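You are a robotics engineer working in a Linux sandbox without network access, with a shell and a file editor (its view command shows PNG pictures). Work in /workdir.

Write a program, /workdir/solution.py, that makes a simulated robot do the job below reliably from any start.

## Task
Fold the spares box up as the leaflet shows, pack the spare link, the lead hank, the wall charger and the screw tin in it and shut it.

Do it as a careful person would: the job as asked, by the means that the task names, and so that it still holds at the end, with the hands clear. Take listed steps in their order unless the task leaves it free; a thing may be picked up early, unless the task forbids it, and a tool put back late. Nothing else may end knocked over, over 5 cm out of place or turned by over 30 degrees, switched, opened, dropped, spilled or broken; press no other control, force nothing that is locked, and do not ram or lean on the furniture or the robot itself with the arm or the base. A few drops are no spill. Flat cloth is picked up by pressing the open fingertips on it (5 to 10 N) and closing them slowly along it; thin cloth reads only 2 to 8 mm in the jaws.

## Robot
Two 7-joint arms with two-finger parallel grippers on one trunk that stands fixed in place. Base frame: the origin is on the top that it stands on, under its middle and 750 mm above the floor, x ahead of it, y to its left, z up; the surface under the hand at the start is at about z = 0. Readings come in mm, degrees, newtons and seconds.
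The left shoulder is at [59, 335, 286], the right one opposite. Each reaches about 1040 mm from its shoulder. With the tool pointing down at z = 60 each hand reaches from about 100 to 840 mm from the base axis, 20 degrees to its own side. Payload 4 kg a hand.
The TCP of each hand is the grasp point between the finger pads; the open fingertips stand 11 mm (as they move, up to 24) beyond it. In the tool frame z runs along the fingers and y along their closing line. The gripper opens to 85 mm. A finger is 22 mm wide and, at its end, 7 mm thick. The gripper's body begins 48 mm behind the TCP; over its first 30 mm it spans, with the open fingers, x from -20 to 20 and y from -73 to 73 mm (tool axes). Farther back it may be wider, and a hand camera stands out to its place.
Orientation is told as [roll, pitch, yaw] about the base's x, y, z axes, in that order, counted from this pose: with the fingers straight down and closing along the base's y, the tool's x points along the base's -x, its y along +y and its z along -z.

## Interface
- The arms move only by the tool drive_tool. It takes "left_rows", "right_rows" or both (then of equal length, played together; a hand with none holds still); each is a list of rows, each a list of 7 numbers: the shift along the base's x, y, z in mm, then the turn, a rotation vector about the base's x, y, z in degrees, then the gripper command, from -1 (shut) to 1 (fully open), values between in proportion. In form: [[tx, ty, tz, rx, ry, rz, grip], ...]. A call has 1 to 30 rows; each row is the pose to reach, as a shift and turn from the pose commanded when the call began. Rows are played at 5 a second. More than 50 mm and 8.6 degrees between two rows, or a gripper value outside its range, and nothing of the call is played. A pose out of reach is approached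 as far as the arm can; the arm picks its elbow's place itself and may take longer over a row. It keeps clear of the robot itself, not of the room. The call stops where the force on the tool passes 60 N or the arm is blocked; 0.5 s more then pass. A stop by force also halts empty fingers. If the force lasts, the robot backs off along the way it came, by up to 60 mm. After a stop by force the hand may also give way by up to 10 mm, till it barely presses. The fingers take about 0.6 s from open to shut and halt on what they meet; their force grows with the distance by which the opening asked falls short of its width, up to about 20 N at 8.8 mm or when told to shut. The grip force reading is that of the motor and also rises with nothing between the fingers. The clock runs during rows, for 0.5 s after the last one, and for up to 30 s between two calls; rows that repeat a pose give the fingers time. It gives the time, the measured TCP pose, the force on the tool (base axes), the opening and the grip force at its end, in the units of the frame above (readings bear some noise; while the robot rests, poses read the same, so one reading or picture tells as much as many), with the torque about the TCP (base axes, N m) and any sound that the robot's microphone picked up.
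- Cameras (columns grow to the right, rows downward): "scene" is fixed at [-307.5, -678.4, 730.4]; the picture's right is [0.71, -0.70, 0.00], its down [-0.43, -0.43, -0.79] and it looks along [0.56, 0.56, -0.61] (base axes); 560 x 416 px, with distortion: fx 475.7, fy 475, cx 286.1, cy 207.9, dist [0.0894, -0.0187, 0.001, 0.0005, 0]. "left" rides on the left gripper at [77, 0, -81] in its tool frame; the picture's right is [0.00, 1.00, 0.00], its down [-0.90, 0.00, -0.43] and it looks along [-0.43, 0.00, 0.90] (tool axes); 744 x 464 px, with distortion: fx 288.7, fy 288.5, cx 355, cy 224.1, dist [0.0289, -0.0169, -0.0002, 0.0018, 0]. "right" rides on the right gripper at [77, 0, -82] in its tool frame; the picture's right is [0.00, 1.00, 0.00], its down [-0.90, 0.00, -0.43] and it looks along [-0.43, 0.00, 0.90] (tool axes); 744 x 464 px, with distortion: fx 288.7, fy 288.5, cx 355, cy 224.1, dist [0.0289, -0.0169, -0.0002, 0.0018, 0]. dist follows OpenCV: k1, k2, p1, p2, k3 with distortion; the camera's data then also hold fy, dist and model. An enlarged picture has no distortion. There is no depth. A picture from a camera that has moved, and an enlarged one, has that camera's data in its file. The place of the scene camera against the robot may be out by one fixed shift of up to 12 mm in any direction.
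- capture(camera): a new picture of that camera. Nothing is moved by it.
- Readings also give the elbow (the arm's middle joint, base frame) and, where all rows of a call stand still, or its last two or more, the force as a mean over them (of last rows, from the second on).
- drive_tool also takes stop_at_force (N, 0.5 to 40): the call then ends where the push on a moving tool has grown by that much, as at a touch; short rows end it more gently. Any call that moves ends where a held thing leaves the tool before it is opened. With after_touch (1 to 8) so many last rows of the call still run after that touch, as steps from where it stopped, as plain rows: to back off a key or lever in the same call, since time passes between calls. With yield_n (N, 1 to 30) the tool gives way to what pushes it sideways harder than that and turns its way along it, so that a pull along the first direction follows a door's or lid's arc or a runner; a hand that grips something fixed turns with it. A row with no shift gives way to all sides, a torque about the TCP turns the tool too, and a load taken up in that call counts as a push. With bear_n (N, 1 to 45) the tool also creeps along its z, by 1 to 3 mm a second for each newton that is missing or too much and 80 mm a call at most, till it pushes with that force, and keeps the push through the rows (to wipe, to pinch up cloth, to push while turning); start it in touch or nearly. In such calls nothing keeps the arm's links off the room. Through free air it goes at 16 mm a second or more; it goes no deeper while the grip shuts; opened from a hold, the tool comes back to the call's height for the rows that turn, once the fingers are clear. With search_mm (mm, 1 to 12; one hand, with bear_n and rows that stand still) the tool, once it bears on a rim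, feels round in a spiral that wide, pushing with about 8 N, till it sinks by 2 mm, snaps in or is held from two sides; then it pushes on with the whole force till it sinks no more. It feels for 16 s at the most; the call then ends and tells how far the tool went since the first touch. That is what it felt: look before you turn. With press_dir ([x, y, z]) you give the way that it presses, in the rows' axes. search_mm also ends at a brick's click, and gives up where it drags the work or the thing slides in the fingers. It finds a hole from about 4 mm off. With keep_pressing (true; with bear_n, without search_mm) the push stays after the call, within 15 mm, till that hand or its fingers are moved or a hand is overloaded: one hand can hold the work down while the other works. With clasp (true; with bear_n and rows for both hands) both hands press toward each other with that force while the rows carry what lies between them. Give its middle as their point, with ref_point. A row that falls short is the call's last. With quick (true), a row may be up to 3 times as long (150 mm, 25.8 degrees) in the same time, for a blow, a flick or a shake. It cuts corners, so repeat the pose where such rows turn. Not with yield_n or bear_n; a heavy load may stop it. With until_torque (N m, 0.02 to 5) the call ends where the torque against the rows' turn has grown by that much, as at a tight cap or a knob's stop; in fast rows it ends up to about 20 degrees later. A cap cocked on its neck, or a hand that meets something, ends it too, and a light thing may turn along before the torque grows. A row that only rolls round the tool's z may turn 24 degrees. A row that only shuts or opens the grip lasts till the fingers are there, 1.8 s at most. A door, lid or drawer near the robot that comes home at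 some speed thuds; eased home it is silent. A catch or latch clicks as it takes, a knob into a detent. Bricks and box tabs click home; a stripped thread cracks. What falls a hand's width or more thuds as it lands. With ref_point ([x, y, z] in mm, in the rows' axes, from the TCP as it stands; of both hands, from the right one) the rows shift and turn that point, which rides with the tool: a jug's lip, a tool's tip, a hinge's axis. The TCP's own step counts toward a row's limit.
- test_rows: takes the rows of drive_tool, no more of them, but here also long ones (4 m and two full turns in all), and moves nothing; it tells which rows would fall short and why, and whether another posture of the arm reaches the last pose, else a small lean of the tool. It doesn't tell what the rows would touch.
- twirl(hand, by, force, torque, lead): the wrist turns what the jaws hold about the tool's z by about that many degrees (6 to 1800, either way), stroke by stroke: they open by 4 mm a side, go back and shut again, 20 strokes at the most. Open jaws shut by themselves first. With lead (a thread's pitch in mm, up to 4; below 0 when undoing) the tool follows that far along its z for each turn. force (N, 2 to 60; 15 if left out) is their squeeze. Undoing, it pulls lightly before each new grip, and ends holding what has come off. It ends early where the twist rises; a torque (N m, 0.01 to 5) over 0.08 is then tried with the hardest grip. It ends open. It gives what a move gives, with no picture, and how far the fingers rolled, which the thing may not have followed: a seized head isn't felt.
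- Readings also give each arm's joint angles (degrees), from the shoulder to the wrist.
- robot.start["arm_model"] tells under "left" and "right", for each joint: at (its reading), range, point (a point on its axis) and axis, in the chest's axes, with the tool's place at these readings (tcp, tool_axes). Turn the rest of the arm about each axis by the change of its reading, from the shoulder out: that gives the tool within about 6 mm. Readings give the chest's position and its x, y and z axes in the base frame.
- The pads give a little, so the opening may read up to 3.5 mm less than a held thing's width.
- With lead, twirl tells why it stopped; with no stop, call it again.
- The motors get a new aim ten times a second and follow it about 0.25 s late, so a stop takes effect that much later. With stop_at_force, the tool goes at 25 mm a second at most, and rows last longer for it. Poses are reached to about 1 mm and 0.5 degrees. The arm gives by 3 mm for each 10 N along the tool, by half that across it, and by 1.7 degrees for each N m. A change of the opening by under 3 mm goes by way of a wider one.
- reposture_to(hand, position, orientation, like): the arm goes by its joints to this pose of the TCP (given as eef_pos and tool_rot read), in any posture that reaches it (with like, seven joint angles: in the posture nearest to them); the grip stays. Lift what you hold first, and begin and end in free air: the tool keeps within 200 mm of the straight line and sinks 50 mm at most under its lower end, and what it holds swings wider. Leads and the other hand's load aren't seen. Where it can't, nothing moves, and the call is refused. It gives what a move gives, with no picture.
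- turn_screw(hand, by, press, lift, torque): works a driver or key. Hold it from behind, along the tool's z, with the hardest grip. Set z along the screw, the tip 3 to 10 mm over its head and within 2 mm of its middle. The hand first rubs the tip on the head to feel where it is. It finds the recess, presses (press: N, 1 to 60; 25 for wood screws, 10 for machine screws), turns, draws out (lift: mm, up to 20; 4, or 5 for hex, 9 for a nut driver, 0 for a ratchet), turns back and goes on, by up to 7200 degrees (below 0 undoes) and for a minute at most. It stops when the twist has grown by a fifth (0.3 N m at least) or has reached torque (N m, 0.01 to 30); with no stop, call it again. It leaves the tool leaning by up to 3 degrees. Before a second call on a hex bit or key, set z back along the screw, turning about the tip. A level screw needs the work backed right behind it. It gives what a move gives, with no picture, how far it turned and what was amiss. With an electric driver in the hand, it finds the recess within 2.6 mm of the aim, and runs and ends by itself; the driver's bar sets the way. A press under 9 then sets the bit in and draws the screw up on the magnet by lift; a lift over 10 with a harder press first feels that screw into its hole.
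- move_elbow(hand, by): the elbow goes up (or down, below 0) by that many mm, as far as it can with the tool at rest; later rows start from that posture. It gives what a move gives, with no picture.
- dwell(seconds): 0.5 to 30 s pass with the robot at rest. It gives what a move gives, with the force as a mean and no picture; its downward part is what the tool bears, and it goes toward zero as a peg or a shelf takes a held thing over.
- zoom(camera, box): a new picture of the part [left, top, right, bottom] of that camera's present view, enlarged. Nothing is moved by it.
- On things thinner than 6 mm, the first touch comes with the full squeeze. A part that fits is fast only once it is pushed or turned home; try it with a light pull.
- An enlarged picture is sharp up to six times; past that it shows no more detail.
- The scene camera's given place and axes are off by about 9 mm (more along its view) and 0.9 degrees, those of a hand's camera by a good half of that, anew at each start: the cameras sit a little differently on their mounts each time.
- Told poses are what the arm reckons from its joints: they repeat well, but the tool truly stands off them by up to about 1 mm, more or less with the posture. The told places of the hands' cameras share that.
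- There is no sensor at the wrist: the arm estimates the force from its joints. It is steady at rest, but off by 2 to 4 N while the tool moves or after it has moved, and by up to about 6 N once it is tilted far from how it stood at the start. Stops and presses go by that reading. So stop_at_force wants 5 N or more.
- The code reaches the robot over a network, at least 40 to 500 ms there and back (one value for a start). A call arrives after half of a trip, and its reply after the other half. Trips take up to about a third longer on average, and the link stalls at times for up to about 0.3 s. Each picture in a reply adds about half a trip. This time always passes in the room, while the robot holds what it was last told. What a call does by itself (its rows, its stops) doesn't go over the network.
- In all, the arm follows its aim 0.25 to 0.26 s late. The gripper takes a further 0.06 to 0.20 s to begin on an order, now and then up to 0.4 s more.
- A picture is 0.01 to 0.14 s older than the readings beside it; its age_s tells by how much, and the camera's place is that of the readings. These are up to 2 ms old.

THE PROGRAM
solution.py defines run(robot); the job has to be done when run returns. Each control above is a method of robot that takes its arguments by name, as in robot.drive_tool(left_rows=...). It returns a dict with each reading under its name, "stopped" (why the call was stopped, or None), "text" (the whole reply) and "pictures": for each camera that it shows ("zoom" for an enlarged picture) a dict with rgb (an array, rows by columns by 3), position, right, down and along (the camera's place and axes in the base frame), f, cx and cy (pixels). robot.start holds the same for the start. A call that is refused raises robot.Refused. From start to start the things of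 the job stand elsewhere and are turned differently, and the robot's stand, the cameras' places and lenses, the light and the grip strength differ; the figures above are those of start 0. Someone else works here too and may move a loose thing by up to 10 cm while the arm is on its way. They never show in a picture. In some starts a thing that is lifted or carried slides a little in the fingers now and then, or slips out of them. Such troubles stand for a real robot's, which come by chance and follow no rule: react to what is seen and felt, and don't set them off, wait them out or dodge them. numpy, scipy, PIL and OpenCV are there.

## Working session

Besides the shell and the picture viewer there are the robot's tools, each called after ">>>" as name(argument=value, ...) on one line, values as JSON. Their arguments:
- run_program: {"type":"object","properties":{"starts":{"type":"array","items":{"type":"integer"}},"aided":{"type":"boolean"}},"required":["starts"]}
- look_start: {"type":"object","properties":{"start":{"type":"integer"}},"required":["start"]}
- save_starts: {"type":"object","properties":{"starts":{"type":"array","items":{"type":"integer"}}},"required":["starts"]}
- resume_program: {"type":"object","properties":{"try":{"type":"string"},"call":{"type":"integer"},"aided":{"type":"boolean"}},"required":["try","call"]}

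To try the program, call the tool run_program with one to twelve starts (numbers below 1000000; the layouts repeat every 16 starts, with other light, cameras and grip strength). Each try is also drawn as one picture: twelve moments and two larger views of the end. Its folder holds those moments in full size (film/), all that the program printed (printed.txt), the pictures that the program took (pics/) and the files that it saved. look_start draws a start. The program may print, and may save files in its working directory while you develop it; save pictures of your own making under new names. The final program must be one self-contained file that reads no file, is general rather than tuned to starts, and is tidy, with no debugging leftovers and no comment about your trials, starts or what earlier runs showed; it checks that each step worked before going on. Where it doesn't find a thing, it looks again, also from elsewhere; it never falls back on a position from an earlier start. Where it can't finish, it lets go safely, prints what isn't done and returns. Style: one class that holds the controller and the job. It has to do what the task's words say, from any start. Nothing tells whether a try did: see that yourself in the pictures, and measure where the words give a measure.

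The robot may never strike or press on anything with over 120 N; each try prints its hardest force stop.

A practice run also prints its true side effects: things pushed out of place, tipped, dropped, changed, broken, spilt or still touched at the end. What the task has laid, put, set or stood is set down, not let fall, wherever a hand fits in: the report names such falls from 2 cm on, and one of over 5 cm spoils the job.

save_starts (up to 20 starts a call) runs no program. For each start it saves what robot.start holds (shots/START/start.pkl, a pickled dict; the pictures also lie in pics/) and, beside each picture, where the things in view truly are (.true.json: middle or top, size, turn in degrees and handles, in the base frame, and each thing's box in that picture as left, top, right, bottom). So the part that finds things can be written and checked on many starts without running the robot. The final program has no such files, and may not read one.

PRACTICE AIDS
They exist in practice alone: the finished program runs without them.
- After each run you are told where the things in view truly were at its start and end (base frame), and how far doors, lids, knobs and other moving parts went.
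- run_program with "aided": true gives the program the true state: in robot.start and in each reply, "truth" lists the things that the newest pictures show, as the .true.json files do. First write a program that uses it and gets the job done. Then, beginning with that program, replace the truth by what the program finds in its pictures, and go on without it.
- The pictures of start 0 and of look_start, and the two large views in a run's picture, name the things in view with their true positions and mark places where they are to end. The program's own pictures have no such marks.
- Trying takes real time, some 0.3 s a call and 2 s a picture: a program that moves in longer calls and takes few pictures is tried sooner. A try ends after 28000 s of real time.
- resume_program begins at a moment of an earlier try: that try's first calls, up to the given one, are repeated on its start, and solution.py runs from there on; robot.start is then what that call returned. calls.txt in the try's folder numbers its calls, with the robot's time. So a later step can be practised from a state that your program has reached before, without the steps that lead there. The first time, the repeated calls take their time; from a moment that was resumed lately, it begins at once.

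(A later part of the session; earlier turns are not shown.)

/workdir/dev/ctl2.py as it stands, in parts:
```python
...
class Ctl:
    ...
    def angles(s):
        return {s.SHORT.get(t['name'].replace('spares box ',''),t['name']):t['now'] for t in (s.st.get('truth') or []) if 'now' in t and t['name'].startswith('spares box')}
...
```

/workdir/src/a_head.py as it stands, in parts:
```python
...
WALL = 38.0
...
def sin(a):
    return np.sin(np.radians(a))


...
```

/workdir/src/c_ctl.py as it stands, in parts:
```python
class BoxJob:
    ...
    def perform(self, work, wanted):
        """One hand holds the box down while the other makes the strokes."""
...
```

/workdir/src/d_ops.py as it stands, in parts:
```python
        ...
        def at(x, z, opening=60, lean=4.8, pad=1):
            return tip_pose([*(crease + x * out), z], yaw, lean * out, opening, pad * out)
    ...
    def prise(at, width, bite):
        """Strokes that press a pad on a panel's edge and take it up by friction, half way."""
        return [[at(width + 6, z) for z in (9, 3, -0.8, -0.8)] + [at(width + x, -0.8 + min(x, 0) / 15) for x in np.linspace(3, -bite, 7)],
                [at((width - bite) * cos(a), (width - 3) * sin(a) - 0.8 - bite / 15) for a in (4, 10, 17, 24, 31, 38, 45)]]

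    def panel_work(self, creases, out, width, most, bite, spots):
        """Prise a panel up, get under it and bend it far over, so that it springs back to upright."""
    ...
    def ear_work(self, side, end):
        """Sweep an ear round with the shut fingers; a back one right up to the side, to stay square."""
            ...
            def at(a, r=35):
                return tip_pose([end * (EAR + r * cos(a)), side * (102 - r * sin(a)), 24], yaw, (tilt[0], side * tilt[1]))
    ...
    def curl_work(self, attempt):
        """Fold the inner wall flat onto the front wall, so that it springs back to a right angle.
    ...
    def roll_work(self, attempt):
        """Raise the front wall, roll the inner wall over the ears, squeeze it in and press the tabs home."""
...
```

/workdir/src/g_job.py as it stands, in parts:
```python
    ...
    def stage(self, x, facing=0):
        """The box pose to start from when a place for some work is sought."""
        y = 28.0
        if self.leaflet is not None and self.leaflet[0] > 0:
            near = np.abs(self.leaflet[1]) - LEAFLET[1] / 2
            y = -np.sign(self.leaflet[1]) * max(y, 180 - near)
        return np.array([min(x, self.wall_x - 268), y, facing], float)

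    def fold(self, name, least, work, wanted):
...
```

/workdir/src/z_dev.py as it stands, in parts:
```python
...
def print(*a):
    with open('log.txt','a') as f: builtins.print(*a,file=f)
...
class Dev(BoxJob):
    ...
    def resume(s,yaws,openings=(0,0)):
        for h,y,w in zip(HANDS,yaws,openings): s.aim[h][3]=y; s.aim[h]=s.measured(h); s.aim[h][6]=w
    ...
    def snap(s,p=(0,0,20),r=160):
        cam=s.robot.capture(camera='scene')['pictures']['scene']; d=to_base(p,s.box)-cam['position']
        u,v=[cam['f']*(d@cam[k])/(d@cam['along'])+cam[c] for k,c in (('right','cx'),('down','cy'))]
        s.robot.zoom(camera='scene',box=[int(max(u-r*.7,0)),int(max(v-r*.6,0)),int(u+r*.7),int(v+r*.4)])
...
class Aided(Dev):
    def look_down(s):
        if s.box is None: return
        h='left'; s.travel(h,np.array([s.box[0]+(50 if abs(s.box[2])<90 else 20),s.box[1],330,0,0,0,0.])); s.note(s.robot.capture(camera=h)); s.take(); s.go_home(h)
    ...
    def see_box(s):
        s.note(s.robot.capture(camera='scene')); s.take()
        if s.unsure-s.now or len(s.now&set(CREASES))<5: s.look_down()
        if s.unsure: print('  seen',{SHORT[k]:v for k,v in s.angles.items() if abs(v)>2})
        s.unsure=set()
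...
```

```bash
cd /workdir; cat src/d_ops.py
```

```text
    # ------------------------------------------------------------------ the strokes of each fold

    @staticmethod
    def across(crease, out, camera):
        """A maker of poses whose outer pad (or inner one) is x outside a crease and z above the table."""
        out = np.array(out, float)
        yaw = np.degrees(np.arctan2(out[1], out[0])) + 90 * camera

        def at(x, z, opening=60, lean=4.8, pad=1):
            return tip_pose([*(crease + x * out), z], yaw, lean * out, opening, pad * out)
        return at

    @staticmethod
    def prise(at, width, bite):
        """Strokes that press a pad on a panel's edge and take it up by friction, half way."""
        return [[at(width + 6, z) for z in (9, 3, -0.8, -0.8)] + [at(width + x, -0.8 + min(x, 0) / 15) for x in np.linspace(3, -bite, 7)],
                [at((width - bite) * cos(a), (width - 3) * sin(a) - 0.8 - bite / 15) for a in (4, 10, 17, 24, 31, 38, 45)]]

    def panel_work(self, creases, out, width, most, bite, spots):
        """Prise a panel up, get under it and bend it far over, so that it springs back to upright."""
        ways = []
        for (rank, crease), camera in itertools.product(enumerate(creases), (1, -1)):
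            at = self.across(crease, out, camera)
            r = width - 7

            def over(a, push=0):
                return at(r * cos(a) + 1.5 * sin(a), 1.5 + r * sin(a) - 1.5 * cos(a) - push, 46)

            ways.append((rank, [
                *self.prise(at, width, bite),
                [at(0.8 * width, 0.45 * width), at(width + 4, 8), at(width + 5, 3, 46), at(width + 5, 2, 46)],
                [at(width * cos(a) - 2, max(2, width * sin(a) - 11), 46) for a in range(20, 81, 10)] + [at(1.5, r - 2, 46)],
                [*map(over, np.linspace(100, most, 6)), over(most, 7), over(most, 7)],
                [*map(over, np.linspace(most - 15, 90, 5)), at(12, r, 46), at(14, r + 22, 46)]]))
        return Work(ways, holds_at(spots), [])

    def side_work(self, side, attempt=0):
        return self.panel_work([(u, side * SIDE) for u in (45, 20, -20, -45)], (0, side), WALL, 160, 14 + 3 * attempt,
                               [(u, -side * 50, CARD) for u in (-20, 0, 20)])

    def wing_work(self, side, attempt):
        return self.panel_work([(u, side * WING) for u in (176, 160)], (0, side), WING_WIDTH, 170, 15 + 3 * attempt,
                               [(u, -side * 50, CARD) for u in (165, 185)])

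    def flap_work(self, attempt):
        return self.panel_work([(END + WALL + LID, v) for v in (30, -30, 50, -50)], (1, 0), FLAP_WIDTH, 175, 24 + 2 * attempt,
                               [(160, v, CARD) for v in (-50, -25, 0, 25, 50)])

    def ear_work(self, side, end):
        """Sweep an ear round with the shut fingers; a back one right up to the side, to stay square."""
        most = 160 if end > 0 else 120
        ways = []
        for tilt, yaw in itertools.product(((0, 0), (0, -5), (0, -12), (8, -8), (-8, -8), (10, -15), (-10, -15)), (0, 180)):
            def at(a, r=35):
                return tip_pose([end * (EAR + r * cos(a)), side * (102 - r * sin(a)), 24], yaw, (tilt[0], side * tilt[1]))
            ways.append((0.5 * np.hypot(*tilt), [[at(-48, 44), *map(at, np.linspace(-30, most, 12))],
                                                 [*map(at, range(most, 34, -20))]]))
        return Work(ways, holds_at([(u, -side * v, CARD) for u in (0, 25, -25) for v in (45, 62)]), [])

    def front_work(self, strokes):
        ways = [(0, strokes(self.across((-END, side * v), (-1, 0), camera)))
                for v, side, camera in itertools.product((35, 12), (1, -1), (1, -1))]
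        return Work(ways, holds_at([(u, v, CARD) for u in (0, 18) for v in (0, -25, 25, -55, 55)]), [])

    def curl_work(self, attempt):
        """Fold the inner wall flat onto the front wall, so that it springs back to a right angle.

        Pushing along the inner wall as it rises makes its own crease give way, not the wall top's."""
        def strokes(at):
            return [self.prise(at, FRONT_WIDTH, 15)[0],
                    [at(*p) for p in ((64.5, 1), (64, 4), (63.5, 8))],
                    [at(x, z, 60, lean) for x, z, lean in ((62.5, 11, 4), (61, 15, 2))],
                    [at(x, z, 60, lean) for x, z, lean in ((59, 18, 0), (56, 21, -3))],
                    [at(x, z, 60, lean) for x, z, lean in ((53, 24, -6), (50, 26, -9))],
                    [at(x, z, 60, lean) for x, z, lean in ((46, 27, -12), (42, 27, -14))],
                    [at(x, z, 60, lean) for x, z, lean in ((58, 24, -7), (74, 16, 0), (82, 10, 0))],
                    [at(*p, 60, 0) for p in ((72, 10), (66, 13), (61, 18), (56, 24), (51, 27))],
                    [at(*p, 60, 0) for p in ((46, 28), (40, 27), (34, 25))],
                    [at(*p, 60, 0) for p in ((29, 22), (25, 18), (22, 13))],
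                    [at(*p, 60, 0) for p in ((20, 9), (19, 6))],
                    [at(*p, 60, 0) for p in ((21, 15), (28, 30), (42, 34), (56, 34))]]
        return self.front_work(strokes)

    def roll_work(self, attempt):
        """Raise the front wall, roll the inner wall over the ears, squeeze it in and press the tabs home."""
        def strokes(at):
            def middle(z, opening):
                return at(-3.3, z, opening, 0, 0)
            return [[at(54, 20), at(54, 5), at(54, -0.8), *self.prise(at, 41, 11)[0][3:]],
                    self.prise(at, 41, 11)[1],
                    [at(x, z, 60, lean) for x, z, lean in ((20, 28, 7), (15, 31, 9), (11, 33, 11), (8, 35, 13), (4, 37, 15),
                                                           (1, 38, 17), (-2, 39, 18), (-5, 40, 19))],
                    [at(-5, 40, opening, 19) for opening in (55, 50, 46, 41, 37, 33, 33)],
                    [at(*p) for p in ((-2, 37, 33, 18), (0, 34, 33, 17))],
                    [at(*p) for p in ((1, 32, 33, 13), (2, 31, 33, 8))],
                    [at(*p) for p in ((2, 30, 33, 3), (2, 27, 33, 0))],
                    [at(*p, 0) for p in ((3, 24, 33), (3, 21, 30))],
                    [at(*p, 0) for p in ((3, 18, 27), (3, 15, 23))],
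                    [at(*p, 0) for p in ((3, 13, 19), (3, 11, 16), (3, 11, 16))],
                    [middle(11, opening) for opening in (8, 0, 0, 0)],
                    [middle(11, 16), middle(11, 16), middle(11, 24), middle(52, 24), middle(52, 0), middle(52, 0)],
                    [middle(z, 0) for z in (46, 42, 39, 36, 33, 33, 40, 52)]]
        return self.front_work(strokes)

    @staticmethod
    def lid_sweep(wall, lid):
        """Balls along the far edge of the lid and its flap, for pairs of back wall and lid angles."""
        wall, both = np.asarray(wall, float), np.add(wall, lid)
        root = np.column_stack([END + WALL * cos(wall), WALL * sin(wall)])
        edge = root + LID * np.column_stack([cos(both), sin(both)])
        tip = edge + 22 * np.column_stack([cos(both + 85), sin(both + 85)])
        return np.array([(u, v, z, 10) for u, z in np.vstack([edge, tip]) for v in np.linspace(-84, 84, 9)])

    def raise_work(self, attempt):
        """Take the lid up by its far edge until the back wall stands, and let it sink back."""
        length = WALL + LID + 1.5
        ways = []
        for v, camera in itertools.product((55, -55), (1, -1)):
            at = self.across((END, v), (1, 0), camera)

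            def arc(a):
                bite = np.interp(a, (18, 45), (10, 0))
                return at((length - bite) * cos(a) + 1.5 * sin(a), 1 + length * sin(a) - np.interp(a, (20, 50), (0, 12)))

            ways.append((0, [[at(length + x, z) for x, z in ((11, 12), (11, 1), (5, 1), (0, 1), (-5, 1), (-10, 1))],
                         [*map(arc, (1.5, 3, 5, 8, 11, 15, 20, 25, 30))],
                         [*map(arc, range(36, 91, 6)), arc(93)],
                         [*map(arc, range(84, 35, -8)), at(length * cos(36) + 8, length * sin(36))]]))
        return Work(ways, holds_at([(u, v, CARD) for u in (-20, -35) for v in (-50, 50)]), self.lid_sweep(range(60, 96, 5), 0))

    def shut_work(self, attempt):
        """Swing the lid up and over, draw it back so that the flap goes in, and press it home."""
        ways = []
        length = WALL + LID
        rest = self.angles['back wall']
        for v, camera in itertools.product((40, -40), (1, -1)):
            at = self.across((END, v), (1, 0), camera)

            def behind(a):
                return at(length * cos(a) + 1.5, length * sin(a) - 12, 42, 0)

            def on_top(e, back=0, r=LID - 14, push=0):
                return at(back - r * cos(e) + 1.5 * sin(e), WALL + 1.5 + r * sin(e) + 1.5 * cos(e) - push, 42, 0)

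            ways.append((0, [[at(length * cos(rest) + 16, length * sin(rest) - 12, 42, 0), *map(behind, np.linspace(rest, 90, 8))],
                         [*map(on_top, range(84, 35, -6))],
                         [on_top(e, back, r) for e, back, r in ((32, 3, 102), (28, 6, 95), (24, 10, 88), (20, 14, 84))],
                         [on_top(e, 14, 84) for e in (17, 14, 11, 8, 5)],
                         [on_top(e, back, 84) for e, back in ((3, 10), (2, 5), (1, 0))],
                         [on_top(0, -2, 84, 3), on_top(0, -5, 84, 5)],
                         [on_top(0, -2, 84, 0), on_top(0, -2, 84, -20)]]))
        return Work(ways, holds_at([(-END - 2, v, RIM) for v in (-80, 80)]), self.lid_sweep([90] * 9, range(0, 81, 10)))
```

```bash
cd /workdir; cat src/e_things.py src/g_job.py src/z_dev.py; cat src/t4.py src/t6.py src/t7.py 2>/dev/null; cat mk2.sh lg.sh off.py
```

```text
    # ------------------------------------------------------------------ carrying the things

    def plan_carry(self, name, goals):
        """The best (hand, poses, width) to take a thing to one of the goals (x, y, angle, z), or None."""
        length, width, height = THINGS[name][0]
        start = self.things[name]
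        others = [thing_balls(other, pose) for other, pose in self.things.items() if other != name]
        near, tall = [*others, self.box_balls(0)], self.box_balls(CARRY_Z - 2)
        if length == width:
            grips = [(0, a, width) for a in range(0, 360, 30)]
        else:
            grips = [(u, a, width) for a in (0, 180) for u in ((0, 14, -14) if length > 80 else (0,))]
        leans = [(0, 0), (10, 0), (-10, 0), (0, 7), (0, -7), (20, 0), (-20, 0), (12, 12), (12, -12), (-12, 12), (-12, -12)]
        options = []
        for hand, (u, a, span), lean in itertools.product(HANDS, grips, leans):
            grip = tip_pose([u, 0, 3 + 0.4 * abs(lean[1]) + 0.1 * abs(lean[0])], a, spin(lean, a), span)
            take = placed(hand, grip, start)
            room = self.route_room(hand, [changed(take, opening=span + 16, z=z) for z in (take[2], 140)], near)
            cost = 0.3 * abs(lean[0]) + 0.7 * abs(lean[1]) + 0.3 * abs(u) + 0.01 * np.linalg.norm(self.home(hand)[:2] - take[:2])
            if room > -4:
                options.append((min(room, 12) - cost, cost, room, hand, grip, take, span, a))
        best, top = None, -np.inf
        for bound, cost, room, hand, grip, take, span, a in sorted(options, key=lambda option: -option[0]):
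            for goal, flip in itertools.product(goals, (0, 180)):
                if bound <= top:
                    return best
                end = np.array([*goal[:2], goal[2] + flip - (a if length == width else 0)])
                put = placed(hand, grip, end) + [0, 0, goal[3] - 1, 0, 0, 0, 0]
                up, over = (changed(pose, z=take[2] + CARRY_Z) for pose in (take, put))
                beside = to_base([from_base(put, self.box)[0], np.sign(from_base(take, self.box)[1]) * 165], self.box)
                ways = [[up, over]] + [[up, changed(pose, x=beside[0], y=beside[1]), over] for pose in (over, up)]
                for way in ways:
                    path = in_steps(up, way, 25)
                    for pose in path:       # the lean turns with the hand, so that the thing stays level
                        pose[4:6] = spin(take[4:6], pose[3] - take[3])
                    load = np.vstack([thing_balls(name, (*pose[:2], start[2] + pose[3] - take[3]), CARRY_Z) for pose in path])
                    least = min(room, self.route_room(hand, [*path, put], [tall]), gaps(load, tall),
                                self.route_room(hand, [changed(put, opening=span + 10)], others) + 6,
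                                (np.hypot(load[:, 0], load[:, 1]) - load[:, 3]).min() - 38)
                    score = min(least, 12) - cost - 0.01 * abs(put[3] - take[3]) - 0.5 * (len(way) - 2)
                    if least > -4 and score > top:
                        best, top = (hand, np.array([take, *path, put]), span), score
        return best

    def carry(self, name, goals):
        """Take a thing from where it lies now and set it down at one of the goals."""
        for _ in range(4):
            plan = self.plan_carry(name, goals)
            if plan is None:
                raise Trouble(f'no hand can carry the {name}')
            hand, path, span = plan
            self.go_home(OTHER[hand])
            self.travel(hand, changed(path[0], z=120, opening=span + 16))
            before = self.things[name]
            self.see_thing(name, hand)
            if np.linalg.norm(self.things[name][:2] - before[:2]) < 2 and abs(wrap(self.things[name][2] - before[2], 180)) < 4:
                break
        else:
            raise Trouble(f'the {name} does not stay where it was seen')
        take = changed(path[0], opening=span + 16)
        self.go(hand, [changed(take, z=take[2] + 26)])
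        if self.go(hand, [take], stop_at_force=15):
            raise Trouble(f'a finger has met something beside the {name}')
        path[:, 6] = 0
        self.go(hand, [path[0]] * 4)
        if abs(self.state[hand + '_gripper_width'] - span + 1) > 5:
            self.go(hand, [take] * 3)
            raise Trouble(f'the hand has missed the {name}')
        self.load = hand
        self.go(hand, path[1:-1], 25, carrying=True)
        if abs(self.state[hand + '_gripper_width'] - span + 1) > 6:
            raise Slipped(f'the {name} has slipped')
        self.go(hand, [changed(path[-1], z=path[-1, 2] + 24)], carrying=True)
        self.set_down(hand, path[-1, 2])
        self.things[name] = np.array([*path[-1, :2], self.things[name][2] + path[-1, 3] - path[0, 3]])
        self.go_home(hand)

    def set_down(self, hand, z):
        """Lower what the hand holds until it stands, then let go of it."""
        self.go(hand, [changed(self.aim[hand], z=z)], carrying=True, stop_at_force=10)
        self.load = None
        self.go(hand, [changed(self.aim[hand], opening=min(self.state[hand + '_gripper_width'] + 11, 85))] * 3)

    def clear_table(self, boxes, balls=None):
        """Lay aside what is in the way of the box at these poses, or of the fingers. True if there was any."""
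        footprint = self.footprint()
        card = np.vstack([to_base(footprint, box) for box in boxes])
        zone = np.column_stack([card, np.full((len(card), 2), (10, 0))])
        for name, pose in self.things.items():
            body = thing_balls(name, pose)
            if name in self.packed or (gaps(body, zone) > 3 and (balls is None or gaps(body, balls) > 0)):
                continue
            taken = np.vstack([zone, self.box_balls(0), *[thing_balls(*item) for item in self.things.items() if item[0] != name]])
            spots = []
            for x, y in itertools.product(range(150, int(min(self.edge_x, self.wall_x)) - 70, 25), range(-300, 301, 15)):
                body = thing_balls(name, (x, y, 0))
                if gaps(body, taken) > 35 and abs(y - boxes[-1][1]) > 200 and self.box_room(body[:, :2], np.zeros(3)) > 60:
                    spots.append((x, y, 0, 0))
            spots.sort(key=lambda spot: np.linalg.norm(pose[:2] - spot[:2]))
            self.carry(name, spots[:12])
            return True
        return False

    # ------------------------------------------------------------------ the job

    def back_off(self):
        """After trouble: put down what is held, free the fingers and take both hands away."""
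        if self.load and self.state[self.load + '_gripper_width'] > 1:
            try:
                self.set_down(self.load, 10)
            except Slipped:
                pass
        self.load = None
        for hand in sorted(HANDS, key=lambda hand: -self.aim[hand][6]):
            if self.aim[hand][2] < 100:
                self.go(hand, [changed(self.aim[hand], z=self.aim[hand][2] + 8)])
        for hand in sorted(HANDS, key=lambda hand: -self.aim[hand][6]):
            self.go_home(hand)

    def until(self, what, done, act, tries=4):
        """Look, and act until the look shows that the step is done."""
        for attempt in range(tries + 1):
            if done():
                return
            if attempt == tries:
                raise Trouble(f'could not {what}')
            try:
                act(attempt)
            except Trouble as trouble:
                print(f'While trying to {what}: {trouble}.')
                self.back_off()

    def stage(self, x, facing=0):
        """The box pose to start from when a place for some work is sought."""
        y = 28.0
        if self.leaflet is not None and self.leaflet[0] > 0:
            near = np.abs(self.leaflet[1]) - LEAFLET[1] / 2
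            y = -np.sign(self.leaflet[1]) * max(y, 180 - near)
        return np.array([min(x, self.wall_x - 268), y, facing], float)

    def fold(self, name, least, work, wanted):
        def act(attempt):
            try:
                self.perform(work(attempt), wanted)
            finally:
                self.unsure.add(name)

        def done():
            self.see_box()
            return self.angles[name] >= least

        self.until(f'fold the {name}', done, act)

    def fold_tray(self):
        facing = 0 if abs(wrap(self.box[2])) < 90 else 180
        wanted = self.stage(222, facing)
        sides = {'left': 1, 'right': -1}
        order = sorted(sides, key=lambda name: not self.cast(self.choices(self.side_work(sides[name])), self.box, 2))
        for name in order:
            self.fold(f'{name} side', 62, lambda attempt: self.side_work(sides[name], attempt), wanted)
        for name in order[::-1]:
            self.fold(f'{name} back ear', 80, lambda _: self.ear_work(sides[name], 1), wanted)
            self.fold(f'{name} front ear', 60, lambda _: self.ear_work(sides[name], -1), wanted)
        self.fold('wall top', 40, self.curl_work, wanted)
        self.fold('front wall', 85, self.roll_work, wanted)

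    def fold_lid(self):
        wanted = self.stage(160)
        for name, side in (('left', 1), ('right', -1)):
            self.fold(f'{name} lid wing', 78, lambda attempt: self.wing_work(side, attempt), wanted)
        self.fold('lid flap', 72, self.flap_work, wanted)
        self.fold('back wall', 25, self.raise_work, wanted)

    def pack(self):
        for name, (_, place) in THINGS.items():
            def done():
                self.see_box()
                self.see_things()
                return self.is_packed(name)

            def act(_):
                self.carry(name, [(*to_base(place[:2], self.box), self.box[2] + place[2], CARD)])

            self.until(f'pack the {name}', done, act, 6)
            self.packed.append(name)

    def is_packed(self, name):
        u, v = from_base(self.things[name], self.box)
        place = THINGS[name][1]
        return np.hypot(u - place[0], v - place[1]) < 12

    def shut(self):
        self.fold('lid', 85, self.shut_work, self.stage(240))

    def do(self):
        self.survey()
        self.fold_tray()
        self.fold_lid()
        self.pack()
        self.shut()


import builtins, time
def print(*a):
    with open('log.txt','a') as f: builtins.print(*a,file=f)
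np.set_printoptions(suppress=True,precision=1,linewidth=200)
SHORT={'left side':'SL','right side':'SR','left front ear':'eLF','right front ear':'eRF','left back ear':'eLB','right back ear':'eRB','front wall':'h1','wall top':'h2','inner wall':'h3','back wall':'BW','lid':'lid','lid flap':'flap','left lid wing':'WL','right lid wing':'WR'}
class Dev(BoxJob):
    verbose=True
    def __init__(s,robot):
        s.calls=0; super().__init__(Counter(robot,s)); s.truth={}; s.last={}; s.note(s.state); s.infold=False
    def resume(s,yaws,openings=(0,0)):
        for h,y,w in zip(HANDS,yaws,openings): s.aim[h][3]=y; s.aim[h]=s.measured(h); s.aim[h][6]=w
    def note(s,r):
        s.now=set()
        for t in r.get('truth') or []: n=t['name'].replace('spares box ',''); s.truth[n]=t; s.now.add(n)
    def true_box(s):
        L={'spares box':(0,0),'back wall':(66.6,0),'front wall':(-66.6,0),'left side':(0,96.45),'right side':(0,-96.45)}
        for n,q,par in (('lid',(104.5,0),['back wall']),('lid flap',(227.5,0),['back wall','lid'])):
            if all(k in s.truth and abs(s.truth[k]['now'])<2 for k in par): L[n]=q
        ks=[k for k in L if k in s.now]
        if len(ks)<2: return None
        A=np.array([L[k] for k in ks],float); P=np.array([s.truth[k].get('pivot',s.truth[k]['centre'])[:2] for k in ks])
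        a=np.degrees(np.angle((((P-P.mean(0))@[1,1j])*np.conj((A-A.mean(0))@[1,1j])).sum()))
        return np.array([*(P.mean(0)-spin(A.mean(0),a)),a])
    def go(s,hand,poses,step=35.,carrying=False,**o):
        n=len(s.heard)
        try: return super().go(hand,poses,step,carrying,**o)
        finally:
            r=s.state; s.note(r)
            a={SHORT[k]:s.truth[k]['now'] for k in s.now if k in SHORT}
            ch=' '.join('%s=%.0f'%(k,v) for k,v in sorted(a.items()) if abs(v-s.last.get(k,0))>1.9 and not s.last.__setitem__(k,v))
            b=s.true_box()
            if b is not None and not np.allclose(s.last.get('box',0),b,atol=1.5): s.last['box']=b; ch+=' box'+str(b)
            m=s.measured(hand); B=s.box if s.box is not None else np.zeros(3)
            g=lambda v:'('+','.join('%.0f'%x for x in v)+')'
            F=np.array(r[hand+'_wrist_force']); e=m[:3]-s.aim[hand][:3]
            if s.verbose and (m[2]<240 or ch or r['stopped']): print('%4.0f %s p%s e%s F%s w%.0f g%.0f'%(r['time'],hand[0],g([*from_base(m,B),m[2]]),g([*spin(e[:2],-B[2]),e[2]]),g([*spin(F[:2],-B[2]),F[2]]),r[hand+'_gripper_width'],r[hand+'_grip_force']),(r['stopped'] or '')[:70],s.heard[n:],'>>',ch)
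    def set_up(s,work,wanted):
        t=time.process_time(); c=super().set_up(work,wanted)
        print('  cast',c[0],'start',c[1][0][0],'hold',c[2],'box',s.box,'cpu %.1f'%(time.process_time()-t)); return c
    def move_box(s,goal):
        print('  move box',s.box,'->',goal); return super().move_box(goal)
    def snap(s,p=(0,0,20),r=160):
        cam=s.robot.capture(camera='scene')['pictures']['scene']; d=to_base(p,s.box)-cam['position']
        u,v=[cam['f']*(d@cam[k])/(d@cam['along'])+cam[c] for k,c in (('right','cx'),('down','cy'))]
        s.robot.zoom(camera='scene',box=[int(max(u-r*.7,0)),int(max(v-r*.6,0)),int(u+r*.7),int(v+r*.4)])
    def until(s,what,*a):
        print('==',what,'call',s.calls); return super().until(what,*a)
    def plan_carry(s,name,goals):
        t=time.process_time(); p=super().plan_carry(name,goals)
        print('  carry',name,s.things[name],p and (p[0],p[1][0],p[1][-1]),'cpu %.1f'%(time.process_time()-t)); return p
class Counter:
    def __init__(s,robot,owner): s.r=robot; s.o=owner; s.start=robot.start; s.Refused=robot.Refused
    def __getattr__(s,n):
        f=getattr(s.r,n)
        def g(*a,**k): s.o.calls+=1; return f(*a,**k)
        return g
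class Aided(Dev):
    def look_down(s):
        if s.box is None: return
        h='left'; s.travel(h,np.array([s.box[0]+(50 if abs(s.box[2])<90 else 20),s.box[1],330,0,0,0,0.])); s.note(s.robot.capture(camera=h)); s.take(); s.go_home(h)
    def take(s):
        b=s.true_box()
        if b is not None: s.box=b
        for k in CREASES:
            if k in s.truth: s.angles[k]=s.truth[k]['now']
        for k in THINGS:
            if k in s.now or (k in s.truth and k not in s.things): s.things[k]=np.array([*s.truth[k]['centre'][:2],s.truth[k]['yaw']])
        t=s.truth.get('box leaflet')
        if t: s.leaflet=np.array([*t['centre'][:2],t['yaw']+90])
    def survey(s):
        s.take(); s.go_home('right'); s.look_down()
        if abs(s.box[2])<90: s.wall_x=490
        else: s.edge_x=337
        print('survey',s.box,s.leaflet,s.things)
    def see_box(s):
        s.note(s.robot.capture(camera='scene')); s.take()
        if s.unsure-s.now or len(s.now&set(CREASES))<5: s.look_down()
        if s.unsure: print('  seen',{SHORT[k]:v for k,v in s.angles.items() if abs(v)>2})
        s.unsure=set()
    def see_things(s):
        if set(THINGS)-s.now: s.look_down()
    def see_thing(s,name,hand):
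        s.note(s.robot.capture(camera=hand)); s.take()
def run(robot):
    c=Aided(robot); c.do(); c.snap((0,0,30),160)
def run(robot):
    c=Aided(robot); c.resume((0,0)); c.leaflet=np.array([368,-372,3.]); c.wall_x=490
    c.box=np.array([220.2,27.4,-0.6]); c.look_down(); wanted=c.stage(222)
    c.clear_table=lambda *a: False
    c.perform(c.curl_work(0),wanted); c.unsure={'wall top'}; c.see_box()
    print('calls',c.calls)
    if c.angles['inner wall']>30:
        c.perform(c.roll_work(0),wanted); c.unsure={'front wall'}; c.see_box(); c.snap((-40,0,20),100)
class T(Aided):
    def panel_work(self, creases, out, width, most, bite, spots):
        w=super().panel_work(creases, out, width, most, bite, spots); ways=[]
        for (rank, crease), camera, (cost,st) in zip([x for x in enumerate(creases) for _ in (0,1)], [1,-1]*9, w.ways):
            at = self.across(crease, out, camera); r=width-5
            def over(a, push=0): return at(r * cos(a) + 1.5 * sin(a), 1.5 + r * sin(a) - 1.5 * cos(a) - push, 46)
            ways.append((cost,st[:4]+[[over(a) for a in (100,115,130)]]+[[over(a,p)]*2 for a,p in ((140,0),(148,1),(155,3),(162,5),(168,7),(172,9),(172,12),(172,15))]+st[5:]))
        return Work(ways,w.holds,[])
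def run(robot):
    c=T(robot); c.survey(); wanted=c.stage(222); c.clear_table=lambda *a: False
    for side in (1,-1):
        try: c.perform(c.side_work(side),wanted)
        except Trouble as e: print(e); c.back_off()
        c.unsure={'left side'}; c.see_box()
#!/bin/bash
cd /workdir/src; cat [a-y]_*.py z_dev.py "$@" > ../solution.py; python3 -m pyflakes ../solution.py 2>/dev/null | head
#!/bin/bash
d=$(ls -d /workdir/runs/* | tail -1); f=$(find $d -name log.txt | head -1); cat $f | cut -c1-${1:-220}; tail -3 $d/printed.txt
import pickle,sys,importlib,numpy as np,time
sys.path.insert(0,'/workdir')
import solution as S
from solution import *
import builtins
S.print=builtins.print
print=builtins.print
class Fake:
    def __init__(s,n=9): s.start=pickle.load(open(f'/workdir/shots/{n}/start.pkl','rb'))
def job(n=9,box=(220.3,27.3,-0.6),stage='ears'):
    c=BoxJob(Fake(n)); c.box=np.array(box,float); c.leaflet=np.array([368,-372,3.]); c.wall_x=490
    for h in HANDS: c.aim[h]=c.home(h)
    c.state=dict(c.state); c.state['left_elbow']=[150,420,690]; c.state['right_elbow']=[150,-420,690]
    if stage!='flat':
        c.angles.update({'left side':73,'right side':74,'left front ear':72,'right front ear':72,'left back ear':90,'right back ear':90})
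    if stage in('tray','lid','raised'):
        c.angles.update({'left side':88.6,'right side':88.6,'left front ear':89,'right front ear':89,'front wall':89,'wall top':87,'inner wall':92})
    if stage in('lid','raised'):
        c.angles.update({'left lid wing':90,'right lid wing':90,'lid flap':85})
    if stage=='raised': c.angles.update({'back wall':42})
    return c
def why(c,ch,box):
    box=np.array(box,float)
    for costs,strokes,poses,holds,hb,apart in ch:
        for hand in HANDS:
            path=placed(hand,poses,box); b=hand_balls(path); x,y,z,r=np.moveaxis(b,-1,0)
            post=(np.hypot(x,y)-np.where(z-r<100,38,22)-r).min(); reach=(np.linalg.norm(wrists(path)-[60,330*SIGN[hand],286],axis=1)-LEAST_REACH).min()
            room=c.room(hand,path).min()
            held=placed(OTHER[hand],holds,box)
            own=(SIGN[hand]*wrists(path)[:,1]).min()-SIGN[hand]*wrists(held)[:,1]-40
            hr=c.room(OTHER[hand],held,to_base(hb,box)); m=np.min([hr,apart+3,own],axis=0); k=m.argmax()
            print(hand,strokes[0][0][[1,3]],'room %.0f post %.0f reach %.0f | holder %.0f (room %.0f apart %.0f own %.0f)'%(room,post,reach,m[k],hr[k],apart[k],own[k]),holds[k])
```

```bash
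cd /workdir; ./lg.sh 200 | tail -70; ls runs | tail -30; cat runs/053*/*/log.txt 2>/dev/null | cut -c1-200 | tail -40 || find runs/053* -name log.txt
```

```text
   2 r p(158,-259,330) e(-0,-0,-0) F(0,0,0) w0 g32   >>  box[199.9 -16.   -6. ]
survey [199.8 -16.   -6. ] [ 368. -372.    3.] {'spare link': array([132., 222.,   3.]), 'lead hank': array([270., 171.,  -3.]), 'wall charger': array([  55., -198., -120.]), 'screw tin': array([ 130.
  cast left start [ 45.  112.1  30.4 180.    0.    4.8  60. ] hold [  0.  -50.   27.1 180.    0.    0.    0. ] box [199.8 -16.   -6. ] cpu 0.9
  17 r p(0,-51,37) e(0,-1,0) F(0,-1,-0) w0 g32   >> 
  18 r p(0,-50,26) e(0,-0,13) F(-3,-5,39) w0 g30   >> 
  25 l p(44,112,30) e(-1,-0,-1) F(0,0,1) w60 g0   >> 
  28 l p(45,104,19) e(-0,12,-0) F(4,21,5) w63 g11   >> 
  30 l p(45,93,45) e(-0,8,1) F(3,16,6) w63 g9   >> SL=43
  32 l p(45,118,25) e(0,-0,-0) F(0,-1,2) w46 g0   >> SL=18
  34 l p(44,79,51) e(-1,2,-2) F(1,5,-3) w46 g2   >> SL=86
  36 l p(44,57,51) e(-1,2,-1) F(-0,5,1) w46 g2   >> SL=125
  37 l p(44,53,47) e(-1,2,-0) F(-1,5,2) w47 g2   >> SL=134
  38 l p(44,50,45) e(-1,2,2) F(-1,6,8) w47 g4   >> SL=139 eLB=-9 eLF=-9
  39 l p(45,48,42) e(-0,2,5) F(-2,6,14) w47 g4   >> SL=145 eLB=-23 eLF=-23
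  40 l p(44,47,38) e(-1,3,7) F(-3,7,19) w48 g6   >> SL=152 eLB=-47 eLF=-47
  41 l p(44,47,33) e(-1,4,7) F(-2,8,21) w48 g7   >> SL=161 eLB=-78 eLF=-78
  43 l p(45,51,30) e(-0,8,8) F(-1,16,26) w50 g12   >> 
  44 l p(45,54,27) e(-0,11,8) F(-0,21,28) w52 g15   >> 
  46 l p(45,49,22) e(-0,7,6) F(-2,13,18) w51 g9   >> eLB=-76 eLF=-76
  49 l p(45,90,77) e(-0,1,1) F(1,-0,-1) w46 g0   >> SL=82 eLB=-44 eLF=-43
  seen {'SL': 81.7, 'eLF': -43.2, 'eLB': -43.6}
  move box [200.  -16.3  -6.2] -> [222.  28.   0.]
  68 l p(34,101,36) e(-1,1,0) F(-1,-0,2) w36 g0   >> 
  70 l p(35,96,36) e(-0,-0,0) F(-1,2,1) w3 g35   >> SL=90
  73 l p(42,146,36) e(0,0,0) F(-0,-2,0) w3 g35   >>  box[222.1  27.2  -0. ]
  74 l p(35,101,36) e(-0,0,-0) F(-1,-1,1) w36 g0   >> 
  cast right start [  20.  -112.1   30.4 -180.     0.    -4.8   60. ] hold [20.  53.4 26.9 45.   0.   8.   0. ] box [221.2  27.8   0.1] cpu 1.0
  81 l p(20,53,37) e(-0,0,-0) F(0,-0,1) w0 g32   >> 
  82 l p(20,53,26) e(-0,-0,13) F(-5,5,38) w0 g30   >> 
  90 r p(20,-112,30) e(0,-0,-1) F(-1,2,0) w60 g0   >> 
  94 r p(20,-103,20) e(0,-11,-0) F(-0,-21,10) w64 g13   >> 
  96 r p(20,-94,44) e(0,-8,-1) F(-1,-16,8) w63 g11   >> SR=40
  98 r p(20,-118,24) e(0,-0,-1) F(-2,-0,-0) w46 g0   >> SR=17
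 100 r p(20,-78,51) e(-0,-2,-2) F(1,-5,-3) w46 g2   >> SR=87
 101 r p(19,-57,50) e(-1,-1,-1) F(-1,-5,2) w47 g2   >> SR=127
 102 r p(19,-53,47) e(-1,-2,-0) F(-1,-6,4) w47 g2   >> SR=135
 104 r p(19,-50,45) e(-1,-2,2) F(-1,-6,9) w47 g3   >> SR=140 eRB=-11 eRF=-11
 105 r p(19,-48,42) e(-1,-2,5) F(-4,-4,17) w47 g5   >> SR=146 eRB=-26 eRF=-26
 106 r p(20,-47,37) e(-0,-2,5) F(-2,-6,16) w48 g6   >> SR=156 eRB=-59 eRF=-59
 107 r p(20,-48,33) e(-0,-5,6) F(-3,-11,23) w49 g9   >> SR=161 eRB=-79 eRF=-79
 108 r p(20,-53,29) e(-0,-10,7) F(-3,-20,26) w50 g15   >> 
 110 r p(20,-57,24) e(-0,-14,5) F(-3,-28,25) w52 g18   >>  box[221.6  28.7  -0.3]
 111 r p(20,-49,21) e(0,-7,5) F(-3,-16,21) w52 g13   >> 
 114 r p(20,-90,77) e(-0,-1,0) F(-1,-0,0) w46 g0   >> SR=86 eRB=-43 eRF=-42
  seen {'SL': 89.7, 'eLF': -43.2, 'eLB': -43.5, 'SR': 86.0, 'eRF': -42.2, 'eRB': -43.3}
025_start9
026_start9
027_start9
028_start9
029_start9
030_start9
031_start9
032_start9
033_start9
034_start9
035_start9
036_start9
037_start9
038_start9
039_start9
040_start9
041_start9
042_start9
043_start9
044_start9
045_start9
046_start9
047_start9
048_start9
049_start9
050_start9
051_start9
052_start9
053_start9
054_start9
```

```bash
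cd /workdir; cat $(find runs/053* -name log.txt) | cut -c1-200 | tail -50; echo; cat $(find runs/038* -name log.txt) | cut -c1-200 | head -120
```

```text
 258 l p(50,1,330) e(0,0,0) F(-0,0,-1) w0 g29   >> SL=73 SR=74 eLB=90 eLF=72 eRB=90 eRF=72 box[220.3  27.3  -0.6]
  cast left start [-124.    35.    30.4  270.    -4.8    0.    60. ] hold [24.6 -3.3 26.  90.  16.  -8.   0. ] box [220.3  27.3  -0.6] cpu 2.5
 275 r p(24,-4,36) e(-1,-0,-0) F(-1,-0,-0) w0 g32   >> 
 277 r p(24,-4,27) e(-1,-0,15) F(-3,-7,37) w0 g30   >> 
 287 l p(-124,35,31) e(-0,-0,0) F(0,0,1) w61 g0   >> 
 292 l p(-115,37,20) e(-12,2,1) F(-21,2,5) w63 g11   >>  box[224.6  28.6  -1.4]
 293 l p(-113,39,29) e(-12,4,-1) F(-22,4,2) w63 g11   >> h2=6 h3=6 box[228.4  28.6  -2.1]
 294 l p(-111,39,36) e(-13,4,1) F(-23,3,5) w63 g13   >> h2=12 h3=12
 296 l p(-105,39,41) e(-14,4,2) F(-24,4,10) w64 g14   >> h2=14 h3=23
 297 l p(-95,38,45) e(-11,3,5) F(-19,4,17) w63 g14   >> h2=7 h3=49
 298 l p(-82,38,46) e(-7,3,8) F(-11,5,24) w63 g14   >> h2=2 h3=74
 300 l p(-119,35,29) e(-0,0,0) F(-0,0,0) w60 g0   >> h2=-1 h3=26
 301 l p(-90,35,46) e(-2,-0,0) F(-5,1,1) w60 g2   >> h1=4 h2=8 h3=62
 303 l p(-75,34,45) e(-4,-1,1) F(-6,-0,4) w61 g3   >> h1=1 h2=11 h3=90
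 304 l p(-59,34,34) e(-1,-1,2) F(-1,-1,6) w60 g3   >> eLF=74 eRF=74 h2=8 h3=139
 305 l p(-57,34,28) e(-1,-1,3) F(-1,-2,9) w61 g3   >> h3=155
 307 l p(-93,35,54) e(-1,-0,1) F(2,1,1) w60 g0   >> SL=70 eLF=72 eRF=72 h2=1 h3=80
 328 r p(106,-318,330) e(0,-0,-0) F(0,-1,-1) w0 g32   >>  box[226.4  28.8  -2.6]
  seen {'h3': 80.0, 'SL': 70.4, 'eLF': 71.9, 'eLB': 90.0, 'SR': 72.7, 'eRF': 71.9, 'eRB': 90.4}
calls 30
  cast left start [-92.3  35.   41.4 270.   -4.8   0.   60. ] hold [ 24.6  -3.3  26.  180.   16.   -8.    0. ] box [226.4  28.8  -2.6] cpu 3.1
 344 r p(24,-3,36) e(-0,-0,-0) F(-0,-1,1) w0 g32   >> 
 346 r p(23,-4,28) e(-1,-0,16) F(-3,-8,40) w0 g30   >> 
 355 l p(-93,35,41) e(-0,-0,-0) F(-1,1,0) w61 g0   >> 
 358 l p(-79,37,20) e(-10,2,1) F(-18,0,5) w63 g10   >> h3=85 box[229.2  30.2  -3. ]
 360 l p(-68,38,47) e(-8,3,1) F(-14,4,4) w63 g9   >> h1=37 box[232.4  31.2  -3.9]
 363 l p(-42,35,67) e(-2,-0,-1) F(-5,-1,-5) w61 g3   >> SR=71 eLF=97 eRF=97 h1=93 h3=76
 366 l p(-54,35,68) e(-1,-0,1) F(-2,-1,2) w33 g1   >> SL=68 h1=90 h3=81 box[236.4  30.6  -3.9]
 367 l p(-55,35,66) e(2,-0,5) F(4,3,18) w34 g6   >> eRF=94 h3=85
 368 l p(-51,35,66) e(5,-0,10) F(5,7,34) w35 g9   >> SL=70 eLF=102 eRF=99 h1=92
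 370 l p(-43,35,65) e(9,-0,15) F(11,9,45) w37 g15   >> SL=73 eLF=106 eRF=104 h1=95 h2=4
 371 l p(-45,36,67) e(0,0,0) F(-2,1,8) w29 g2 stopped in row 2 (left hand): the force on the tool passed its limit a  >> SR=73 eLF=102 eRF=102 h3=88

 169 l p(150,205,251) e(-0,0,1) F(0,-1,-1) w0 g31   >> SL=89 SR=89 eLB=70 eLF=89 eRB=72 eRF=89 h1=89 h2=87 h3=92 box[223.8  33.2  -1.1]
  cast left start [160.   97.7  30.4   0.    0.    4.8  60. ] hold [165.  -53.4  26.9 225.    0.   -8.    0. ] box [223.9  33.2  -1.1] cpu 0.5
 183 r p(164,-53,36) e(-1,0,-1) F(-1,-2,0) w0 g28   >> 
 185 r p(164,-54,27) e(-1,-0,13) F(-7,-6,31) w0 g29   >> 
 188 l p(161,98,30) e(1,0,-1) F(-1,0,0) w61 g0   >> 
 191 l p(160,90,20) e(-0,12,-1) F(0,21,2) w63 g10   >> 
 193 l p(160,83,40) e(-0,8,1) F(1,15,5) w63 g8   >> WL=41
 194 l p(160,104,26) e(0,0,0) F(-0,-1,0) w46 g0   >> WL=17
 197 l p(159,75,42) e(-1,3,-0) F(-0,5,-0) w47 g2   >> WL=81
 199 l p(159,51,27) e(-1,0,4) F(-3,2,9) w47 g2   >> WL=172
 201 l p(160,86,67) e(0,1,1) F(-1,-0,-1) w46 g0   >> WL=90
{'h1': 89.2, 'h2': 86.6, 'h3': 92.3, 'BW': -0.2, 'lid': 0.2, 'flap': 0.2, 'SL': 88.6, 'eLF': 89.4, 'eLB': 70.3, 'WL': 89.7, 'SR': 88.6, 'eRF': 89.4, 'eRB': 71.7, 'WR': 0.4}
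  cast right start [160.  -97.7  30.4   0.    0.   -4.8  60. ] hold [165.   53.4  26.9  45.    0.    8.    0. ] box [223.9  32.2  -1.1] cpu 0.6
 215 l p(165,53,36) e(-0,-0,-1) F(0,0,0) w0 g32   >> 
 216 l p(165,53,26) e(-0,-0,12) F(-5,4,29) w0 g30   >> 
 221 r p(159,-97,29) e(-1,0,-1) F(-0,-1,-2) w60 g0   >> 
 224 r p(159,-91,20) e(-1,-12,-0) F(2,-19,5) w63 g11   >> 
 226 r p(158,-85,36) e(-2,-10,-2) F(0,-17,3) w62 g9   >> WR=32 box[224.4  35.2  -1.6]
 228 r p(158,-103,25) e(-2,1,-1) F(-1,-1,-1) w46 g0   >> WR=12
 230 r p(159,-74,42) e(-1,-2,-0) F(1,-5,1) w46 g2   >> WR=82
 232 r p(159,-51,28) e(-1,-0,5) F(-1,-5,12) w47 g3   >> WR=172
 234 r p(159,-85,66) e(-1,0,-0) F(-1,-1,-1) w46 g0   >> WR=90
{'h1': 89.2, 'h2': 86.6, 'h3': 92.3, 'BW': -0.2, 'lid': 0.2, 'flap': 0.3, 'SL': 88.6, 'eLF': 89.4, 'eLB': 70.3, 'WL': 89.7, 'SR': 88.6, 'eRF': 89.4, 'eRB': 71.7, 'WR': 90.1}
  move box [224.4  35.3  -1.5] -> [158.  22.   0.]
 248 l p(35,-99,36) e(-0,0,-0) F(2,-0,1) w36 g0   >> 
 249 l p(35,-96,36) e(0,1,0) F(1,-1,1) w3 g35   >> 
 253 l p(-29,-111,37) e(-0,-0,0) F(0,-1,0) w3 g35   >>  box[157.7  21.1   0. ]
 254 l p(35,-100,36) e(-0,0,0) F(-0,0,0) w36 g0   >> 
  cast left start [234.9  41.4  30.4  90.    4.8   4.   60. ] hold [158.4 -56.6  25.3   0.  -16.  -16.    0. ] box [157.9  21.7  -0. ] cpu 1.4
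 262 r p(157,-56,35) e(-2,0,-1) F(-0,-1,2) w0 g32   >> 
 263 r p(157,-57,28) e(-1,-0,15) F(-7,-8,39) w0 g30   >> 
 268 l p(235,42,31) e(0,0,0) F(1,0,1) w60 g0   >> 
 271 l p(225,43,23) e(10,2,2) F(15,1,0) w62 g6   >> flap=4
 273 l p(211,42,39) e(-0,0,-0) F(1,-1,-2) w60 g0   >> flap=0
 274 l p(241,42,25) e(0,0,-0) F(-1,0,1) w46 g0   >> 
 277 l p(208,42,44) e(-0,0,-0) F(1,0,-0) w46 g0   >> 
 279 l p(185,42,26) e(0,0,2) F(-0,0,6) w46 g0   >> 
 281 l p(221,42,68) e(0,1,0) F(1,-0,-2) w46 g0   >> 
{'h1': 89.2, 'h2': 86.6, 'h3': 92.3, 'BW': -0.3, 'lid': 0.3, 'flap': 0.3, 'SL': 88.6, 'eLF': 89.4, 'eLB': 70.3, 'WL': 89.7, 'SR': 89.7, 'eRF': 89.5, 'eRB': 71.7, 'WR': 90.0}
  cast left start [211.8  55.   33.4  90.    4.8   0.   60. ] hold [-23.4 -50.   26.9 135.   -8.    0.    0. ] box [156.9  20.7   0.6] cpu 0.3
 302 r p(-25,-50,35) e(-1,-0,-2) F(-0,-0,-0) w0 g32   >> 
 304 r p(-24,-50,27) e(-1,-0,13) F(1,-8,39) w0 g30   >> 
 308 l p(212,56,33) e(0,1,-0) F(-1,-1,2) w60 g0   >> 
 310 l p(194,56,23) e(0,1,1) F(3,1,2) w61 g1   >> 
 313 l p(177,55,100) e(-0,0,0) F(1,-2,-1) w60 g0   >> 
 316 l p(31,56,173) e(-0,1,1) F(1,0,1) w60 g0   >> 
 318 l p(178,56,117) e(0,1,-0) F(-1,1,-0) w60 g0   >> 
{'h1': 89.2, 'h2': 86.6, 'h3': 92.3, 'BW': 0.1, 'lid': -0.1, 'flap': 0.0, 'SL': 88.6, 'eLF': 89.4, 'eLB': 70.2, 'WL': 89.7, 'SR': 89.7, 'eRF': 89.5, 'eRB': 71.6, 'WR': 90.0}
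```

```bash
cd /workdir; python3 - <<'E'
import re
p='src/d_ops.py'; s=open(p).read()
s=s.replace('''    def panel_work(self, creases, out, width, most, bite, spots):''','''    def panel_work(self, creases, out, width, r, most, bite, spots):''')
s=s.replace('''            r = width - 7

            def over(a, push=0):
                return''','''
            def over(a):
                push = np.interp(a, (most - 25, most), (0, 7))
                return''')
s=s.replace('''[*map(over, np.linspace(100, most, 6)), over(most, 7), over(most, 7)],''','''[*map(over, np.linspace(100, most - 28, 4)), *[over(most - a) for a in (20, 13, 6, 0, 0, 0)]],''')
s=s.replace('''(0, side), WALL, 160, 14 + 3 * attempt''','''(0, side), WALL, 33, 168, 14 + 3 * attempt''')
s=s.replace('''WING_WIDTH, 170, 15''','''WING_WIDTH, 21, 170, 15''')
s=s.replace('''FLAP_WIDTH, 175, 24''','''FLAP_WIDTH, 22.5, 175, 24''')
s=s.replace('''side * (102 - r * sin(a)), 24]''','''side * (100 - r * sin(a)), 24]''')
s=s.replace('''[[at(-48, 44), *map(at, np.linspace(-30, most, 12))],''','''[[at(-72, 42), *map(at, np.linspace(-55, most, 13))],''')
s=s.replace("at(54, -0.8), *self.prise(at, 41, 11)[0][3:]]","at(54, -0.8), *self.prise(at, 44, 11)[0][3:]]").replace("self.prise(at, 41, 11)[1],","self.prise(at, 44, 11)[1],")
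open(p,'w').write(s)
p='src/g_job.py'; s=open(p).read()
s=s.replace("self.fold('wall top', 40, self.curl_work, wanted)","self.fold('inner wall', 55, self.curl_work, wanted)").replace("f'{name} side', 62","f'{name} side', 76")
open(p,'w').write(s)
E
cat > src/t8.py <<'E'
def run(robot):
    c=Aided(robot); c.resume((0,0)); c.leaflet=np.array([368,-372,3.]); c.wall_x=490
    c.box=np.array([222,28,0.]); c.look_down(); wanted=c.stage(222)
    c.clear_table=lambda *a: False
    for name,side in (('right',-1),('left',1)):
        for end in (1,-1):
            c.perform(c.ear_work(side,end),wanted); c.unsure={'left side'}; c.see_box()
    print('calls',c.calls)
    c.perform(c.curl_work(0),wanted); c.unsure={'wall top'}; c.see_box()
    print('calls',c.calls)
    if c.angles['inner wall']>30:
        try: c.perform(c.roll_work(0),wanted)
        finally: c.unsure={'front wall'}; c.snap((-40,0,20),100)
        c.see_box()
E
./mk2.sh t8.py; tail -3 runs/054_start9/calls.txt; sed -n 55,62p runs/054_start9/calls.txt
```

```text
56 121.5 s drive_tool
57 124.7 s drive_tool
58 124.9 s capture
55 118.6 s drive_tool
56 121.5 s drive_tool
57 124.7 s drive_tool
58 124.9 s capture
```

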